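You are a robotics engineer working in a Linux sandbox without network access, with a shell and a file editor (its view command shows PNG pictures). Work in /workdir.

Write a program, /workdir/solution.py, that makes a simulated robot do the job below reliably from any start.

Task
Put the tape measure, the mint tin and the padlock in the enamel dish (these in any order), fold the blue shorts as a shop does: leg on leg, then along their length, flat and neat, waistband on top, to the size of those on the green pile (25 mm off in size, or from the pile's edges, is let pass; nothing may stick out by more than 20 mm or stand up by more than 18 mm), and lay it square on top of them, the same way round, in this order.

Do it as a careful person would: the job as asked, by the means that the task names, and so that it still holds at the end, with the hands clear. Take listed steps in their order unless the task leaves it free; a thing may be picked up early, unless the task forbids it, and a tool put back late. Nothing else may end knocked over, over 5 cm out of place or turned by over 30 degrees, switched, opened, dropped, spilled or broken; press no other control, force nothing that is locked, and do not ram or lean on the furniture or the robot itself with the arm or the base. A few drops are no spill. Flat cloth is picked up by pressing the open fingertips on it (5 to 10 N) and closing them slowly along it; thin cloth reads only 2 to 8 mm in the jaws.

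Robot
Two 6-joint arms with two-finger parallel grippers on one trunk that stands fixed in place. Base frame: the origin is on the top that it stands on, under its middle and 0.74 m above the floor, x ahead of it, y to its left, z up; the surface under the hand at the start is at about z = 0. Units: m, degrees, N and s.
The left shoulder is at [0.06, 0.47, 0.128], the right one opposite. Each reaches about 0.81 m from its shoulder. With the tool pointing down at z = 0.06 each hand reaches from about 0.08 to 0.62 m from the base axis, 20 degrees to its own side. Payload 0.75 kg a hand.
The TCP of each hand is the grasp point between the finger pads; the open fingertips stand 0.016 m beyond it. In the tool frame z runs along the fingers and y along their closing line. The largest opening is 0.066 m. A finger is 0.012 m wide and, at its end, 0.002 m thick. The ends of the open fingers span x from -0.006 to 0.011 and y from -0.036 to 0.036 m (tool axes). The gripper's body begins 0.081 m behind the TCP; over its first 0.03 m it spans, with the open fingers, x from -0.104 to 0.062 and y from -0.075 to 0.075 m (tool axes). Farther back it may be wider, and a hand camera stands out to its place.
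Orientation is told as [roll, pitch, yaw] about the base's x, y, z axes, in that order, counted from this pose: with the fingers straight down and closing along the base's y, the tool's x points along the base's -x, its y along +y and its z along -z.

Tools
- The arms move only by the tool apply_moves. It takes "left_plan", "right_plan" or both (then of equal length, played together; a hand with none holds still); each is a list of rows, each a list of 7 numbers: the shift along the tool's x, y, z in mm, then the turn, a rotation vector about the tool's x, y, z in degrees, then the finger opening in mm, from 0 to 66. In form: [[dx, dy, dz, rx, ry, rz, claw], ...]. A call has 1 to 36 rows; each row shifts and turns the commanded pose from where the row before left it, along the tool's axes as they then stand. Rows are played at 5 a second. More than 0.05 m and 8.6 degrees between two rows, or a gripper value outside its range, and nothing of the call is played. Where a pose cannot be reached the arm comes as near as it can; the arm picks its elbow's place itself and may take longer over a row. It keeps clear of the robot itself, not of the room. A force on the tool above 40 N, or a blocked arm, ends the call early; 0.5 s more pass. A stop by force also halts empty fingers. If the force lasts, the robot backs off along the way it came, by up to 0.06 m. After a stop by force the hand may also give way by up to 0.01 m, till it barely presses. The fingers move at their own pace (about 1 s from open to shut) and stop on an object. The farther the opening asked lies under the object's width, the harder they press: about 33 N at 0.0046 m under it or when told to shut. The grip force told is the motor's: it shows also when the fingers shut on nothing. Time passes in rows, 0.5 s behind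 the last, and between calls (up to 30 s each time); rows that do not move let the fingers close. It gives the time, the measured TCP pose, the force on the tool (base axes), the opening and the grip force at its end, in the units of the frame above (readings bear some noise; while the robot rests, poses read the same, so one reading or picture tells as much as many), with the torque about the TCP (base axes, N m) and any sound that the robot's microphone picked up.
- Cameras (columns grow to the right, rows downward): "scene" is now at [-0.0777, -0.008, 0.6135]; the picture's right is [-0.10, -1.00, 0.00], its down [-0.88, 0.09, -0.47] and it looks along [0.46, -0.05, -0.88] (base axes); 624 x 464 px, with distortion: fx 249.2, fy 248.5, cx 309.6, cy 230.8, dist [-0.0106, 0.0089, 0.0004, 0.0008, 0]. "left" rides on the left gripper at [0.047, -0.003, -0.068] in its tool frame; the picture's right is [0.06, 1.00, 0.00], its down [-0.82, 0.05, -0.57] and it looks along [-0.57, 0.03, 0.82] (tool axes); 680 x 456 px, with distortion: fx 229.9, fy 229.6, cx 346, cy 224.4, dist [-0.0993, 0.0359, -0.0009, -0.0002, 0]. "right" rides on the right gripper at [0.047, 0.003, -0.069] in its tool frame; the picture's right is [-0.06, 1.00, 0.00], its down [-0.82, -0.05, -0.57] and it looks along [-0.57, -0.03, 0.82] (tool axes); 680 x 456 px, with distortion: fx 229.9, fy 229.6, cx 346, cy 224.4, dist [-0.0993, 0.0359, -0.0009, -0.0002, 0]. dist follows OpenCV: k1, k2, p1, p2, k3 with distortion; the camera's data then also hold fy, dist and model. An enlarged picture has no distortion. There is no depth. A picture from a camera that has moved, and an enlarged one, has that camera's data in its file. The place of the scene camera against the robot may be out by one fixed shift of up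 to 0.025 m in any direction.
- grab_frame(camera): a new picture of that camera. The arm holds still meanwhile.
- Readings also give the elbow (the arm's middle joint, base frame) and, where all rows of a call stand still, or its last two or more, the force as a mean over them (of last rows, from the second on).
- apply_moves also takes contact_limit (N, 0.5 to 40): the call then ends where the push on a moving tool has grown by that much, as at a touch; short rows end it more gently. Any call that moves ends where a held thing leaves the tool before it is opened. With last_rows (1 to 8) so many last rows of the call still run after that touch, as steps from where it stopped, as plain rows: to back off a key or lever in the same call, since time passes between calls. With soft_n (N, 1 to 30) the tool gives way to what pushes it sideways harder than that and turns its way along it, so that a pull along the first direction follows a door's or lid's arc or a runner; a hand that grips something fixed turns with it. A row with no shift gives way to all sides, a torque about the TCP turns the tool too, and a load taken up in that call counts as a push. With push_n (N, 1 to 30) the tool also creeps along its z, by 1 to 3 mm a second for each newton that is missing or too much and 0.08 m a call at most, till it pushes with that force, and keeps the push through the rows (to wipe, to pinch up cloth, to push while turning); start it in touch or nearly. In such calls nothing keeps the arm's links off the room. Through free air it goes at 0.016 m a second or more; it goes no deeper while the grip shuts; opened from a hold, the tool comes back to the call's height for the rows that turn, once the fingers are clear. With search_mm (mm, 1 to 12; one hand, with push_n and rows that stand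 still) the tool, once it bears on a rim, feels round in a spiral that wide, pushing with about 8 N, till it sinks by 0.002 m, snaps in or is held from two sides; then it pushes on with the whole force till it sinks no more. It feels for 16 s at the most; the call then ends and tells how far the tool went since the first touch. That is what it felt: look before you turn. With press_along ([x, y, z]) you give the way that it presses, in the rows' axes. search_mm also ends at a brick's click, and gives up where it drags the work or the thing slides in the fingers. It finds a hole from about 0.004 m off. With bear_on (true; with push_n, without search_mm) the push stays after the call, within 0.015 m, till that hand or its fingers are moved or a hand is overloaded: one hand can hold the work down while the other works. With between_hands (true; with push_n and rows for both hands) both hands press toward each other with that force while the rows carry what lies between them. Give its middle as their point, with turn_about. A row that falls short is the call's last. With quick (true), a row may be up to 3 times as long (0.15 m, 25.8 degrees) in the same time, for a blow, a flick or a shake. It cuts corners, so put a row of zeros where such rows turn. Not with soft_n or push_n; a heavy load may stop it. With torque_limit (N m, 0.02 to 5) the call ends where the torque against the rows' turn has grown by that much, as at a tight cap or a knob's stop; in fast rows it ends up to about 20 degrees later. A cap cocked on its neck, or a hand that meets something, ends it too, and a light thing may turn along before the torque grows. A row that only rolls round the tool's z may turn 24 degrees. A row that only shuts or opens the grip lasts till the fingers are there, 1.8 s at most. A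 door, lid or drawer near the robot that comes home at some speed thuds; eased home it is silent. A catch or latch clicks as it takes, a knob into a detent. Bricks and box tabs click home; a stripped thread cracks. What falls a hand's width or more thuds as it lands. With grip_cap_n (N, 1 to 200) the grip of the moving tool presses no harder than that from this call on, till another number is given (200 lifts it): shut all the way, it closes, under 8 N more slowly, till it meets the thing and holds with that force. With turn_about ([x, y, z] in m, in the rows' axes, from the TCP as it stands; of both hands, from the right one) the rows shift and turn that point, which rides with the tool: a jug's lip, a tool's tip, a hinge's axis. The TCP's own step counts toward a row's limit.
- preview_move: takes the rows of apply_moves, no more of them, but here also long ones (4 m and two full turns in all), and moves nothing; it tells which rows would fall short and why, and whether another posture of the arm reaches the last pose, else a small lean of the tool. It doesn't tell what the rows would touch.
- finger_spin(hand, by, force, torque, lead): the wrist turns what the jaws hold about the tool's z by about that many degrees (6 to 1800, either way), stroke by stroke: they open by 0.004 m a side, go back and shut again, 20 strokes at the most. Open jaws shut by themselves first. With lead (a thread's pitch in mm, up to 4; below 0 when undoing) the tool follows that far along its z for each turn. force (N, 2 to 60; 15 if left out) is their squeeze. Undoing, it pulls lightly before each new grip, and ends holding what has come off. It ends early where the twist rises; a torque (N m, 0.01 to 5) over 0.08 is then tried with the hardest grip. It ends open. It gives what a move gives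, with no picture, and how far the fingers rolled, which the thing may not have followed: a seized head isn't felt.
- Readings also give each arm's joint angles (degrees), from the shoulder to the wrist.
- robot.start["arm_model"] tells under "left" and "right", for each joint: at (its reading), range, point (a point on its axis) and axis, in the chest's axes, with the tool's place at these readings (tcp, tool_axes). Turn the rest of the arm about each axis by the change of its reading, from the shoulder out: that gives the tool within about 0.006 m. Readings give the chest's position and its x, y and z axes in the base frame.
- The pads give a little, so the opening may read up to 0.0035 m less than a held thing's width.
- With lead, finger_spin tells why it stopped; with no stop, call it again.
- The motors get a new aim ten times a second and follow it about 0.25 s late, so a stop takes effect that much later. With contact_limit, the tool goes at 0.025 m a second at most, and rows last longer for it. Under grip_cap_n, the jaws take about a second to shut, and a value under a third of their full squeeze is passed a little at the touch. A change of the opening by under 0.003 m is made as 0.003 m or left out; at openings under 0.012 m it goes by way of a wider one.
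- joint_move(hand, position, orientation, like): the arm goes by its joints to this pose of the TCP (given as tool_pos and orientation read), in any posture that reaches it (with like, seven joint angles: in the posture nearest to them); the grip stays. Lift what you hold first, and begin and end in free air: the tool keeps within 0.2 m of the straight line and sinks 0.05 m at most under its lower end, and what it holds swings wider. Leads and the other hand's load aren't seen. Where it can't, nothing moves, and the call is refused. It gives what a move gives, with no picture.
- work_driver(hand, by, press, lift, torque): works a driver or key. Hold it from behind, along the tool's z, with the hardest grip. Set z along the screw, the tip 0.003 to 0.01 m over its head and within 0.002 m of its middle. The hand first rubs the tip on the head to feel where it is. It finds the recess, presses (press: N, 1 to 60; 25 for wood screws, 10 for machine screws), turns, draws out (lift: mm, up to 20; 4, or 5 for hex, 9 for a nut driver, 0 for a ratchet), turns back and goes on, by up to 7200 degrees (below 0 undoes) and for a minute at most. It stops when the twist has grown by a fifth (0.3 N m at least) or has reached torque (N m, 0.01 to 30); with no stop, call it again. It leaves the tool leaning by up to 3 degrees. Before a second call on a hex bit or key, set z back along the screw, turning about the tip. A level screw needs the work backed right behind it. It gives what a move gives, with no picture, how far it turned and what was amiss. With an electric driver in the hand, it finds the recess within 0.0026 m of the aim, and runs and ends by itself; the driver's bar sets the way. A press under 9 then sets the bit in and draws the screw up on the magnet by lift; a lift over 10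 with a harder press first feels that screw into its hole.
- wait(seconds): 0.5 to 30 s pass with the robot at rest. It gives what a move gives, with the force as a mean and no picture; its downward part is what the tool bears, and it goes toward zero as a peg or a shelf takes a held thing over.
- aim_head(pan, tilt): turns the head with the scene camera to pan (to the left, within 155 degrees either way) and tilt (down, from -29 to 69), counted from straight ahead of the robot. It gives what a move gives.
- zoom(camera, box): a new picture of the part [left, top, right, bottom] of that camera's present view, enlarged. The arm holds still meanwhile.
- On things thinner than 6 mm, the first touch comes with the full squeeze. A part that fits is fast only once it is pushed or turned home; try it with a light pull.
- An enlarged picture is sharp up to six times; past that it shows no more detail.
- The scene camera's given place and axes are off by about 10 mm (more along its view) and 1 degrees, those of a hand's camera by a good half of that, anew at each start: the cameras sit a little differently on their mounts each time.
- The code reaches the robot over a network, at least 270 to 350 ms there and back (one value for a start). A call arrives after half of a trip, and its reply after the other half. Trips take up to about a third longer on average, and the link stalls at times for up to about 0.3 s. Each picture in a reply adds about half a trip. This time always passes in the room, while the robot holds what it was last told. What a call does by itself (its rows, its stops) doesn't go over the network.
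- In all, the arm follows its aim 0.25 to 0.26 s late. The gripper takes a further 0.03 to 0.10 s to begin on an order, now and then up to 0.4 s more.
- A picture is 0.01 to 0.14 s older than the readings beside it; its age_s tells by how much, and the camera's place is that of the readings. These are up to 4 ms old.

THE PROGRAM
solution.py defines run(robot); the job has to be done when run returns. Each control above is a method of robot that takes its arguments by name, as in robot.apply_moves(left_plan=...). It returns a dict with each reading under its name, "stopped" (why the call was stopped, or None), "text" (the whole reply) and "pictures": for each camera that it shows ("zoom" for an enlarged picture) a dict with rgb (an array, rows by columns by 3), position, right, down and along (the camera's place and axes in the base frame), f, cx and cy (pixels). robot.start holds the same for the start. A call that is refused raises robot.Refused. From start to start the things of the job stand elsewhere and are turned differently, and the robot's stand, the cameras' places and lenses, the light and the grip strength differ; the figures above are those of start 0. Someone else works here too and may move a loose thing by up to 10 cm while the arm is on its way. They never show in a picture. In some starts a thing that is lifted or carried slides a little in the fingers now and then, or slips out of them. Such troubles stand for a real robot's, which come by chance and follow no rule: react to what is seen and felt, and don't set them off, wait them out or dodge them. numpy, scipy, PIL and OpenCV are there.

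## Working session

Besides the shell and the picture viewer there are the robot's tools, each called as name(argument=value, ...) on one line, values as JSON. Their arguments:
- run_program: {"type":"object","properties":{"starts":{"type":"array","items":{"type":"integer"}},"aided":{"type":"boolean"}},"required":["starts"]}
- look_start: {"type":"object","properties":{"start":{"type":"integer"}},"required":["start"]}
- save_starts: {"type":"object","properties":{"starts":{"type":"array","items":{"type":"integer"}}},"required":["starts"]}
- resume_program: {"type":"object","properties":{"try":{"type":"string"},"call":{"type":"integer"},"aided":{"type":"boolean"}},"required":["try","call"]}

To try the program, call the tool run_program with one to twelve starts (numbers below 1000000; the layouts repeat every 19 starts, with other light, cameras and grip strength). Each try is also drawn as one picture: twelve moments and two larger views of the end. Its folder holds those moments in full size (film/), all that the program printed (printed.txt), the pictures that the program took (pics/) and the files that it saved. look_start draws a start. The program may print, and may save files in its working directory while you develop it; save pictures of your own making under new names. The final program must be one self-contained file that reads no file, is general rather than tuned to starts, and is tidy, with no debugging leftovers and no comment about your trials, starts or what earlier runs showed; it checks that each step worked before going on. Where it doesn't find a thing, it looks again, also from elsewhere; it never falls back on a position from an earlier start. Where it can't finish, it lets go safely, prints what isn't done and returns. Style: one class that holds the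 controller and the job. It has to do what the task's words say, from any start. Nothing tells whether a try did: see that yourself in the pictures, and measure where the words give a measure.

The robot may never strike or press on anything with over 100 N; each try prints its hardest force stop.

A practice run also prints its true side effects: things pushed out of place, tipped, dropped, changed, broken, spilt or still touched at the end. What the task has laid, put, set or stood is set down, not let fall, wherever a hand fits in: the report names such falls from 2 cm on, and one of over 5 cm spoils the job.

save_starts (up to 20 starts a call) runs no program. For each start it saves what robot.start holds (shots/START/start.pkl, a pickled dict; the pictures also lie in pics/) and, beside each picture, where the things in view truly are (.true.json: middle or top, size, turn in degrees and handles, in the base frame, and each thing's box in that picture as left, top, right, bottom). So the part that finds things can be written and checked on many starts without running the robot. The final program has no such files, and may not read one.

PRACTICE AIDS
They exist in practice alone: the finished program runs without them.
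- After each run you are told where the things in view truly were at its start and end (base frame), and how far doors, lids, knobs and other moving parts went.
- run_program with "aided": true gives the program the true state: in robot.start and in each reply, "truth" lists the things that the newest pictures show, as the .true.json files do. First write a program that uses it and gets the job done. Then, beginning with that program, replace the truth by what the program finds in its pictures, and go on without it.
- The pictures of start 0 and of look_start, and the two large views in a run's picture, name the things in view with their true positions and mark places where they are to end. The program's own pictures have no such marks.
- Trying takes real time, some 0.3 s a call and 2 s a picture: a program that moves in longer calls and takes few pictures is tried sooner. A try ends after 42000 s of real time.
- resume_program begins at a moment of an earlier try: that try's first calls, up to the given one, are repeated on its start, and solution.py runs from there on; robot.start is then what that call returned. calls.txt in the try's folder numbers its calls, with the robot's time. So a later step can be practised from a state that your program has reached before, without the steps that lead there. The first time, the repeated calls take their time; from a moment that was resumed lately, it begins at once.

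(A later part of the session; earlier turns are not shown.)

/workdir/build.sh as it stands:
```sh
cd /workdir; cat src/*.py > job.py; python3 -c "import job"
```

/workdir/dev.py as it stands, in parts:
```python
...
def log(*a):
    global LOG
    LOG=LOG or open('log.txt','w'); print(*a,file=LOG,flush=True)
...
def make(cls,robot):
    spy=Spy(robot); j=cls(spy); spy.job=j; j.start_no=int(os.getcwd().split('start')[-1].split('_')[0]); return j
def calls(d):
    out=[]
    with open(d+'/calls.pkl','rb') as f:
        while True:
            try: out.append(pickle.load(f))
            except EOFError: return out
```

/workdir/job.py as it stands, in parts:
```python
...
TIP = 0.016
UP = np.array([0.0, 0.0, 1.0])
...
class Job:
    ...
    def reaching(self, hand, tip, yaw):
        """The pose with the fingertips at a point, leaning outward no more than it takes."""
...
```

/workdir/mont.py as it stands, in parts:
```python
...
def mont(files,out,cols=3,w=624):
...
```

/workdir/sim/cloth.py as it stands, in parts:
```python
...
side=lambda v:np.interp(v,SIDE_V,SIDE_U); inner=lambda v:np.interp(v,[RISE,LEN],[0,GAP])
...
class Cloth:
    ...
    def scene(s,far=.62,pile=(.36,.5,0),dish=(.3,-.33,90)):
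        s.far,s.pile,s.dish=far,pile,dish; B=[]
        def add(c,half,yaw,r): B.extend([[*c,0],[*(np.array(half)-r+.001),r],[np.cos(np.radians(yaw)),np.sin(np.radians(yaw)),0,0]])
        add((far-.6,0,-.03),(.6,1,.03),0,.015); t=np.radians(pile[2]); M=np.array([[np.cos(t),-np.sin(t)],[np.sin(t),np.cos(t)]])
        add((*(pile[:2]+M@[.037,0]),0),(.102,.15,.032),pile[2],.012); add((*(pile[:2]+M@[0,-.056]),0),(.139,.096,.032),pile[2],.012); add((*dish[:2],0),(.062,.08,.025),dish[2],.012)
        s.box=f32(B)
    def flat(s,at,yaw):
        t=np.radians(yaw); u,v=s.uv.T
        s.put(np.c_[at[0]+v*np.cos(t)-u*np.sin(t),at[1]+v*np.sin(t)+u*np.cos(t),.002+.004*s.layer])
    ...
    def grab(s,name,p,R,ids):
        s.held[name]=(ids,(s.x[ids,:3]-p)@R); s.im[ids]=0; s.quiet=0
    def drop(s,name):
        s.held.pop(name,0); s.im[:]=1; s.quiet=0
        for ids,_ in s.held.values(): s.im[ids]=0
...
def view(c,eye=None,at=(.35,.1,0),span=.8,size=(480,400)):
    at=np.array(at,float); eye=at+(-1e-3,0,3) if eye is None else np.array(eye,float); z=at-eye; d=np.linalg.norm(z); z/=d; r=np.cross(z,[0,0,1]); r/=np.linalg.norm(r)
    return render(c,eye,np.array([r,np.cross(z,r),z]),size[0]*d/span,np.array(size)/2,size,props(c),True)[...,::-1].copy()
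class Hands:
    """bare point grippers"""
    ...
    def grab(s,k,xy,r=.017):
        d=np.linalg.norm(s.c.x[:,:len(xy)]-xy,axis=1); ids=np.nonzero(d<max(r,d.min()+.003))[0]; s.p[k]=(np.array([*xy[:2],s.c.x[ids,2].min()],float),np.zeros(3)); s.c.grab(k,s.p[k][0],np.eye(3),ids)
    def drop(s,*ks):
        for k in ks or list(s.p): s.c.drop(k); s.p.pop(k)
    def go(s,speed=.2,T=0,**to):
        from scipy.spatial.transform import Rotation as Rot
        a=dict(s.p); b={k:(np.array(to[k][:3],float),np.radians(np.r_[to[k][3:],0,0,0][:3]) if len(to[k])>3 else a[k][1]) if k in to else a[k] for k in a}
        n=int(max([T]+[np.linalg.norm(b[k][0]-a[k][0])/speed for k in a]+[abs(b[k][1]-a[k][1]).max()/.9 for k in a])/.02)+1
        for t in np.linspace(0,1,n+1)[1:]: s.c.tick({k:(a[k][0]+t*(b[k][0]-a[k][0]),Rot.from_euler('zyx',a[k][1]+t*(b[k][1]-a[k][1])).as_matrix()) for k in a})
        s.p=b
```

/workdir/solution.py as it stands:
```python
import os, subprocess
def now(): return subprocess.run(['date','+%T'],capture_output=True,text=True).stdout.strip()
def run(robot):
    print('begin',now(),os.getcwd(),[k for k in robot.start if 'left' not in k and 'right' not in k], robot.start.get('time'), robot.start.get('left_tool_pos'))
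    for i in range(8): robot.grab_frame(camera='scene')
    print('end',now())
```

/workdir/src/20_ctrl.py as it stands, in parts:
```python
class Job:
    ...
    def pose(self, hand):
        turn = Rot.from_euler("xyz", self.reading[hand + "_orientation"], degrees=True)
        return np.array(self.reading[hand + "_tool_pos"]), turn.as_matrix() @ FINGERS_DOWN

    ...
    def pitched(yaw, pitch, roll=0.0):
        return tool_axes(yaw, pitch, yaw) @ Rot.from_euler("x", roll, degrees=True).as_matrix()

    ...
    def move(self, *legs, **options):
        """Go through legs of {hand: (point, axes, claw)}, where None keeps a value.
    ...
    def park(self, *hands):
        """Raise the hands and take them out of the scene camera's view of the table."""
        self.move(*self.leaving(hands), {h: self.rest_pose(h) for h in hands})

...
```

View /workdir/v/a.png

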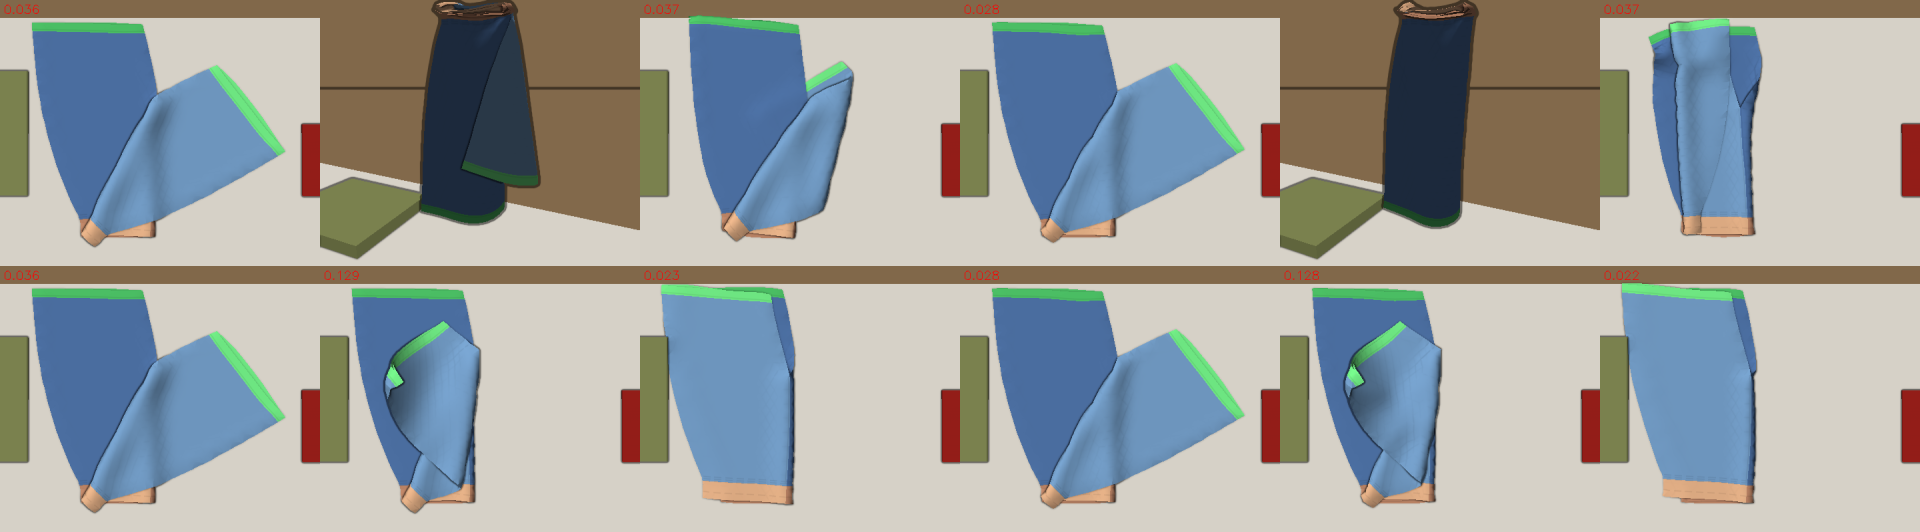

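```bash
cd /workdir/sim
export OMP_NUM_THREADS=1 OPENBLAS_NUM_THREADS=1; cat > t7.py <<'E'
import sys,time; sys.path.insert(0,'/workdir')
from cloth import *; from mont import mont
from multiprocessing import Pool
V=[(.33,.9,.022),(.33,.4,.022),(.37,.9,.022),(.37,.4,.022),(.35,.25,.017),(.35,.9,.017)]
def run(k):
    v,f,cc=V[k]
    c=Cloth(c=cc,seam=0); c.scene(.6,(.35,.46,12)); H=Hands(c); ims=[]; y=.12; c.flat((.125,y),0); c.x[:,2]+=.036; H.go(T=1); S=lambda:(ims.append(view(c,at=(.36,.2,0),span=.72)),cv2.putText(ims[-1],'%.3f %s'%(c.x[:,2].max(),V[k]),(5,20),0,.6,(0,0,255)))
    arc=lambda x,r,t:(x,y-r*np.cos(t),.01+f*r*np.sin(t)+.035*(x>.3)*t/np.pi)
    r=side(v)-.012
    H.grab('b',(.14,y-.178)); H.grab('a',(.125+v,y-r))
    for i in range(1,13):
        t=i*np.pi/12; H.go(b=arc(.14,.172,t),a=arc(.125+v,r-.01,t))
        if i==8: S()
    H.drop(); H.go(T=1); S()
    def ends(x): m=abs(c.x[:,0]-x)<.012; return c.x[m,1].max()-.02,c.x[m,1].min()+.012
    a,b=ends(.4); H.grab('a',(.4,a)); H.grab('b',(.4,b))
    for x,z,d in[(.36,.14,0),(.26,.28,-.06),(.14,.3,-.12),(.2,.26,-.12),(.3,.17,-.12),(.39,.015,-.12)]: H.go(a=(x,a+d,z),b=(x,b+d,z))
    H.drop(); H.go(T=1); S()
    return ims
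mont(sum(Pool(2).map(run,range(len(V))),[]),'/workdir/v/a.png',6,320)
E
time python3 t7.py
```

```text
real	0m37.839s
user	1m12.972s
sys	0m0.343s
```

View /workdir/v/a.png

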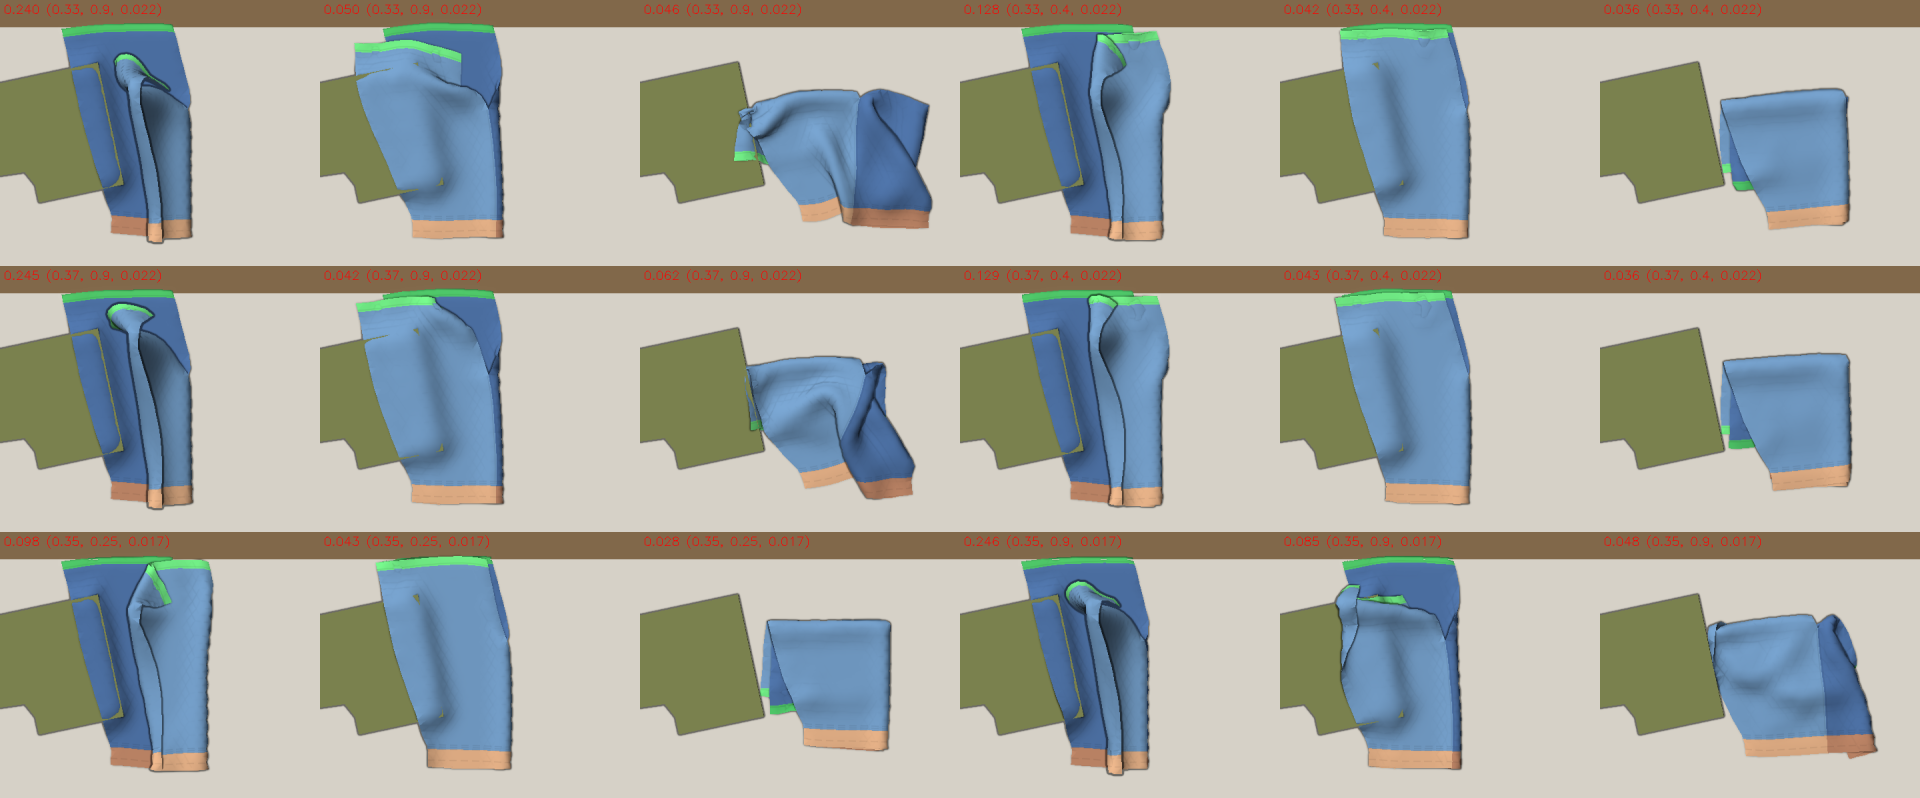

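```bash
cd /workdir
python3 - <<'E'
from dev import *
for s in (9,4):
  for c in calls(f'runs/007_start{s}'):
    if 'push_n' in c['kw']: print(c['n'],c['kw'],'\n',c['reply']['text'][:900],'\n',list(c['reply'])); break
for s in [1,2,4,7,9,11,13,14,15,18]:
    L=[l for l in open(f'runs/007_start{s}/log.txt') if ' park ' in l]
    print(s,[l.split('e=')[1].split(']')[0] for l in L[:2]+L[-2:]])
E
```

```text
67 {'left_plan': [[0.0, 0.0, 0.0, 0.0, 0.0, 0.0, 50.0], [0.0, 0.0, 0.0, 0.0, 0.0, 0.0, 50.0], [0.0, 0.0, 0.0, 0.0, 0.0, 0.0, 50.0], [0.0, 0.0, 0.0, 0.0, 0.0, 0.0, 0.0]], 'push_n': 4} 
 time: 106.1
left_tool_pos: [0.3, 0.1537, 0.0399]
left_orientation: [-0.1, -1.3, -53.1]
left_contact_force: [0.3, 0.6, 5.6]
left_mean force: [0.48, 0.25, 4.84]
left_torque: [0.06, 0.01, -0.03]
left_grip_width: 0.0063
left_grasp_force: 13.8
left_joint angles: [52.7, 15.9, 0.0, 106.5, 0.2, 56.3, -0.4]
left_elbow: [0.1441, 0.3591, 0.3999]
right_tool_pos: [0.3003, -0.5201, 0.2967]
right_orientation: [0.8, 0.7, -11.7]
right_contact_force: [0.5, -0.6, -1.3]
right_mean force: [0.09, -0.08, -1.05]
right_torque: [-0.01, -0.04, 0.0]
right_grip_width: 0.0533
right_grasp_force: 0.1
right_joint angles: [-12.4, -19.6, 0.0, 97.0, 0.8, 103.4, -0.6]
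right_elbow: [0.0159, -0.46, 0.431]
left joints allow a turn about the tool's z of: [170.0, -170.0]
chest position: [-0.0001, -0.0, 0.128]
chest axes: [[1.0, 0.0, 0.0], [0.0, 1.0, 0.0], [0.0, 0.0, 1.0]]
head pan, tilt: [4.9, 52.0] 
 ['stopped', 'text', 'time', 'left_tool_pos', 'left_orientation', 'left_contact_force', 'left_mean force', 'left_torque', 'left_grip_width', 'left_grasp_force', 'left_joint angles', 'left_elbow', 'right_tool_pos', 'right_orientation', 'right_contact_force', 'right_mean force', 'right_torque', 'right_grip_width', 'right_grasp_force', 'right_joint angles', 'right_elbow', "left joints allow a turn about the tool's z of", 'chest position', 'chest axes', 'head pan, tilt', 'truth']
70 {'left_plan': [[0.0, 0.0, 0.0, 0.0, 0.0, 0.0, 50.0], [0.0, 0.0, 0.0, 0.0, 0.0, 0.0, 50.0], [0.0, 0.0, 0.0, 0.0, 0.0, 0.0, 50.0], [0.0, 0.0, 0.0, 0.0, 0.0, 0.0, 0.0]], 'push_n': 4} 
 time: 100.2
left_tool_pos: [0.4295, 0.0504, 0.0389]
left_orientation: [0.8, -0.5, -48.6]
left_contact_force: [3.2, -2.8, 8.0]
left_mean force: [1.32, -1.74, 5.55]
left_torque: [0.06, 0.05, -0.01]
left_grip_width: 0.0096
left_grasp_force: 29.8
left_joint angles: [48.9, 47.5, 0.0, 51.7, -0.8, 80.4, 0.3]
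left_elbow: [0.232, 0.273, 0.2869]
right_tool_pos: [0.2989, -0.5194, 0.2999]
right_orientation: [0.6, -0.2, -11.0]
right_contact_force: [-1.5, 0.9, -1.9]
right_mean force: [-1.65, 0.58, -1.67]
right_torque: [-0.01, -0.02, 0.01]
right_grip_width: 0.0531
right_grasp_force: 0.0
right_joint angles: [-12.1, -20.4, 0.0, 96.9, 0.6, 103.3, -1.0]
right_elbow: [0.013, -0.46, 0.4299]
left joints allow a turn about the tool's z of: [170.0, -170.0]
chest position: [-0.0, 0.0001, 0.1278]
chest axes: [[1.0, 0.0, 0.0001], [0.0, 1.0, 0.0], [-0.0001, 0.0, 1.0]]
head pan, tilt: [5.0, 52.1] 
 ['stopped', 'text', 'time', 'left_tool_pos', 'left_orientation', 'left_contact_force', 'left_mean force', 'left_torque', 'left_grip_width', 'left_grasp_force', 'left_joint angles', 'left_elbow', 'right_tool_pos', 'right_orientation', 'right_contact_force', 'right_mean force', 'right_torque', 'right_grip_width', 'right_grasp_force', 'right_joint angles', 'right_elbow', "left joints allow a turn about the tool's z of", 'chest position', 'chest axes', 'head pan, tilt', 'truth']
1 ['[ -1.  -4. -10.', '[-4.  2. -5.', '[ -2.  -4. -17.', '[ -4.   1. -10.']
2 ['[ 1. -4. -4.', '[-1.  3. -1.', '[-5. -4.  1.', '[ 1. -0.  2.']
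4 ['[-2. -2. -4.', '[-1.  1. -5.', '[-2. -3. -2.', '[-2.  3. -3.']
7 ['[-0. -4. -2.', '[-2.  2. -4.', '[-2. -3.  3.', '[-0.  4. -4.']
9 ['[ -2.  -3. -11.', '[-2.  3. -3.', '[ -2.  -4. -19.', '[-4.  3. -3.']
11 ['[-0. -4. -1.', '[ 1.  0. -5.', '[-1. -5. -6.', '[-1.  1. -5.']
13 ['[-0. -5. -3.', '[-2.  3. -2.', '[ 2. -5. -3.', '[-1.  2. -4.']
14 ['[-1. -5. -2.', '[-2.  2. -3.', '[-2. -3. -3.', '[-8.  1. -7.']
15 ['[-3. -4. -7.', '[-4. -1. -3.', '[ -3.  -5. -17.', '[-1.  1. -7.']
18 ['[ 1. -5. -2.', '[-1.  2. -4.', '[-1. -3. -2.', '[ 1.  4. -2.']
```

```bash
cd /workdir; sh build.sh; cat > solution.py <<'E'
import sys; sys.path.insert(0,'/workdir')
from dev import *
def run(robot):
    j=make(Job,robot); h='right'
    j.park('left')
    for tip,pitch,along in [((.16,0.0,0),0,0),((.16,.12,0),24,1),((.16,.26,0),48,1),((.16,.26,0),48,0)]:
        R=j.pitched(82,pitch); p=np.array(tip)-TIP*R[:,2]
        j.move({h:(p+.1*UP,R,30)},{h:(p+.010*UP,None,None),'speed':.14})
        o=dict(press_along=[float(v) for v in -UP@R]) if along else {}
        try: j.move({h:(None,None,None),'rows':3},{h:(None,None,0),'rows':3},push_n=6,**o)
        except robot.Refused as e: print('refused',e); continue
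        print(j.reading['text'][:200] if pitch==48 else '', j.reading['text'][-200:] if pitch==48 else '')
        r=robot.preview_move(right_plan=[[0,0,0,0,0,0,0]]); print('PREVIEW',r['text'][:300],list(r),'aim',j.aim[h][0])
        j.move({h:(p+.05*UP,None,None)},{h:(p+.020*UP,None,None),'speed':.14})
        j.command[h]=(j.pose(h)[0],j.command[h][1])
    r=robot.preview_move(right_plan=[[0,0,300,0,0,0,0]]); print('PREVIEW',r['text'][:600])
    j.move({h:(*j.reaching(h,np.array([.14,.31,.025]),90),None)})
    print(open('log.txt').read())
E
```

```text
(no output)
```

run_program(starts=[4], aided=true)

```text
start 4: the program crashed; ended at 25 s after 14 calls; force stops 0; side effects: none; picture: runs/010_start4/film.png
truly, at the start (base frame, m): tape measure middle [0.58, -0.204, 0.01], turned -61.0 degrees; pocket dish top [0.31, -0.31, 0.004], turned 90.0 degrees; mint tin middle [0.331, -0.151, 0.009], turned -139.0 degrees; padlock middle [0.42, -0.421, 0.008], turned 83.0 degrees; blue shorts middle [0.412, 0.06, 0.029], its own corners (two of the hem, then the upper outer ends) [[0.494, 0.012, 0.008], [0.483, 0.129, 0.001], [0.335, 0.066, 0.002], [0.457, -0.028, 0.005]], the middle of its top edge [0.351, -0.038, 0.002], 20% lying open; folded green shorts middle [0.396, 0.553, 0.024], turned 77.0 degrees; folded green shorts middle [0.399, 0.554, 0.008], turned 75.0 degrees; enamel dish middle [0.31, -0.31, 0.013], turned 90.0 degrees
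truly, at the end (base frame, m): tape measure middle [0.58, -0.204, 0.01], turned -61.0 degrees; pocket dish top [0.31, -0.31, 0.004], turned 90.0 degrees; mint tin middle [0.331, -0.151, 0.009], turned -139.0 degrees; padlock middle [0.42, -0.421, 0.008], turned 83.0 degrees; blue shorts middle [0.412, 0.06, 0.029], its own corners (two of the hem, then the upper outer ends) [[0.494, 0.012, 0.008], [0.483, 0.129, 0.001], [0.335, 0.066, 0.002], [0.457, -0.028, 0.005]], the middle of its top edge [0.351, -0.038, 0.002], 20% lying open; folded green shorts middle [0.396, 0.553, 0.024], turned 77.0 degrees; folded green shorts middle [0.399, 0.554, 0.008], turned 75.0 degrees; clay flower pot middle [-0.11, 0.67, 0.05], turned 90.0 degrees
 
PREVIEW every row is in reach ['stopped', 'text', 'every row is in reach', 'truth', 'pictures'] aim [0.16  0.    0.026]
 
PREVIEW every row is in reach ['stopped', 'text', 'every row is in reach', 'truth', 'pictures'] aim [0.1591 0.1136 0.0246]
time: 22.6
left_tool_pos: [0.2194, 0.6587, 0.2376]
left_orientation: [-0.7, 0.1, 49.9]
left_contact_force: [1.1, 0.1, 0.0]
left_mean force: [0.35, 0.19, 0.86]
left_torque: [-0.03, 0.04, 0.05]
left_gri 7]
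right joints allow a turn about the tool's z of: [170.0, -180.0]
chest position: [-0.0, 0.0001, 0.1278]
chest axes: [[1.0, 0.0, 0.0], [0.0, 1.0, 0.0], [0.0, 0.0, 1.0]]
head pan, tilt: [-18.3, 50.6]
PREVIEW every row is in reach ['stopped', 'text', 'every row is in reach', 'truth', 'pictures'] aim [0.1583 0.2482 0.0207]
Traceback (most recent call last):
  File "solution.py", line 8, in run
    j.move({h:(p+.1*UP,R,30)},{h:(p+.010*UP,None,None),'speed':.14})
    ~~~~~~^^^^^^^^^^^^^^^^^^^^^^^^^^^^^^^^^^^^^^^^^^^^^^^^^^^^^^^^^^
  File "/workdir/job.py", line 302, in move
    return self.play(paths, **options)
           ~~~~~~~~~^^^^^^^^^^^^^^^^^^
  File "/workdir/job.py", line 272, in play
    self.reading = self.robot.apply_moves(**plans, **options)
                   ~~~~~~~~~~~~~~~~~~~~~~^^^^^^^^^^^^^^^^^^^^
  File "/workdir/dev.py", line 14, in call
    r=getattr(s._r,name)(**kw); s.n+=1; s._truth(r); s.t=r.get('time',s.t)
Refused: row 1 steps farther than a row can; nothing moved
```

```bash
cd /workdir; cat runs/010_start4/log.txt; python3 - <<'E'
from dev import *
for c in calls('runs/010_start4'):
    if 'push_n' in c['kw']: print(c['reply']['right_mean force'],c['reply']['right_orientation'])
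E
```

```text
#1 2.6|5 park l p=[0.22  0.659 0.239] e=[ 0. -1. -1.] F=[2.1, 0.8, 1.6] w=65.9 
#2 6.6|13 run r p=[ 0.167 -0.001  0.027] e=[ 7. -1.  1.] F=[0.0, 1.3, 1.3] w=30.1 
#3 8.9|19 run r p=[0.161 0.001 0.017] e=[ 1.  1. -9.] F=[-2.8, -0.5, 6.6] w=0.0 
#4 10.6|22 run r p=[0.165 0.002 0.025] e=[  5.   2. -11.] F=[-0.1, 1.2, 0.7] w=0.0 
#5 13.1|28 run r p=[0.163 0.112 0.023] e=[ 4. -2. -2.] F=[-0.3, 1.0, 1.7] w=30.1 
#6 15.8|35 run r p=[0.174 0.11  0.016] e=[15. -4. -8.] F=[2.9, -1.2, 5.2] w=0.0 
#7 17.5|39 run r p=[0.163 0.111 0.024] e=[  4.  -2. -10.] F=[0.7, 1.1, 1.6] w=0.0 
#8 20.0|43 run r p=[0.159 0.249 0.019] e=[ 0.  1. -2.] F=[1.0, 2.0, 0.8] w=30.1 
#9 22.6|50 run r p=[0.169 0.249 0.014] e=[11.  0. -7.] F=[0.8, -5.4, 6.7] w=0.0 
#10 24.4|54 run r p=[0.159 0.247 0.018] e=[  1.  -1. -13.] F=[0.6, 2.0, 2.0] w=0.0 
[-0.62, 0.24, 3.61] [-0.6, 0.4, 82.2]
[1.41, -1.8, 6.11] [-1.5, -23.6, 81.5]
[0.86, -2.53, 4.51] [-1.8, -47.9, 82.5]
```

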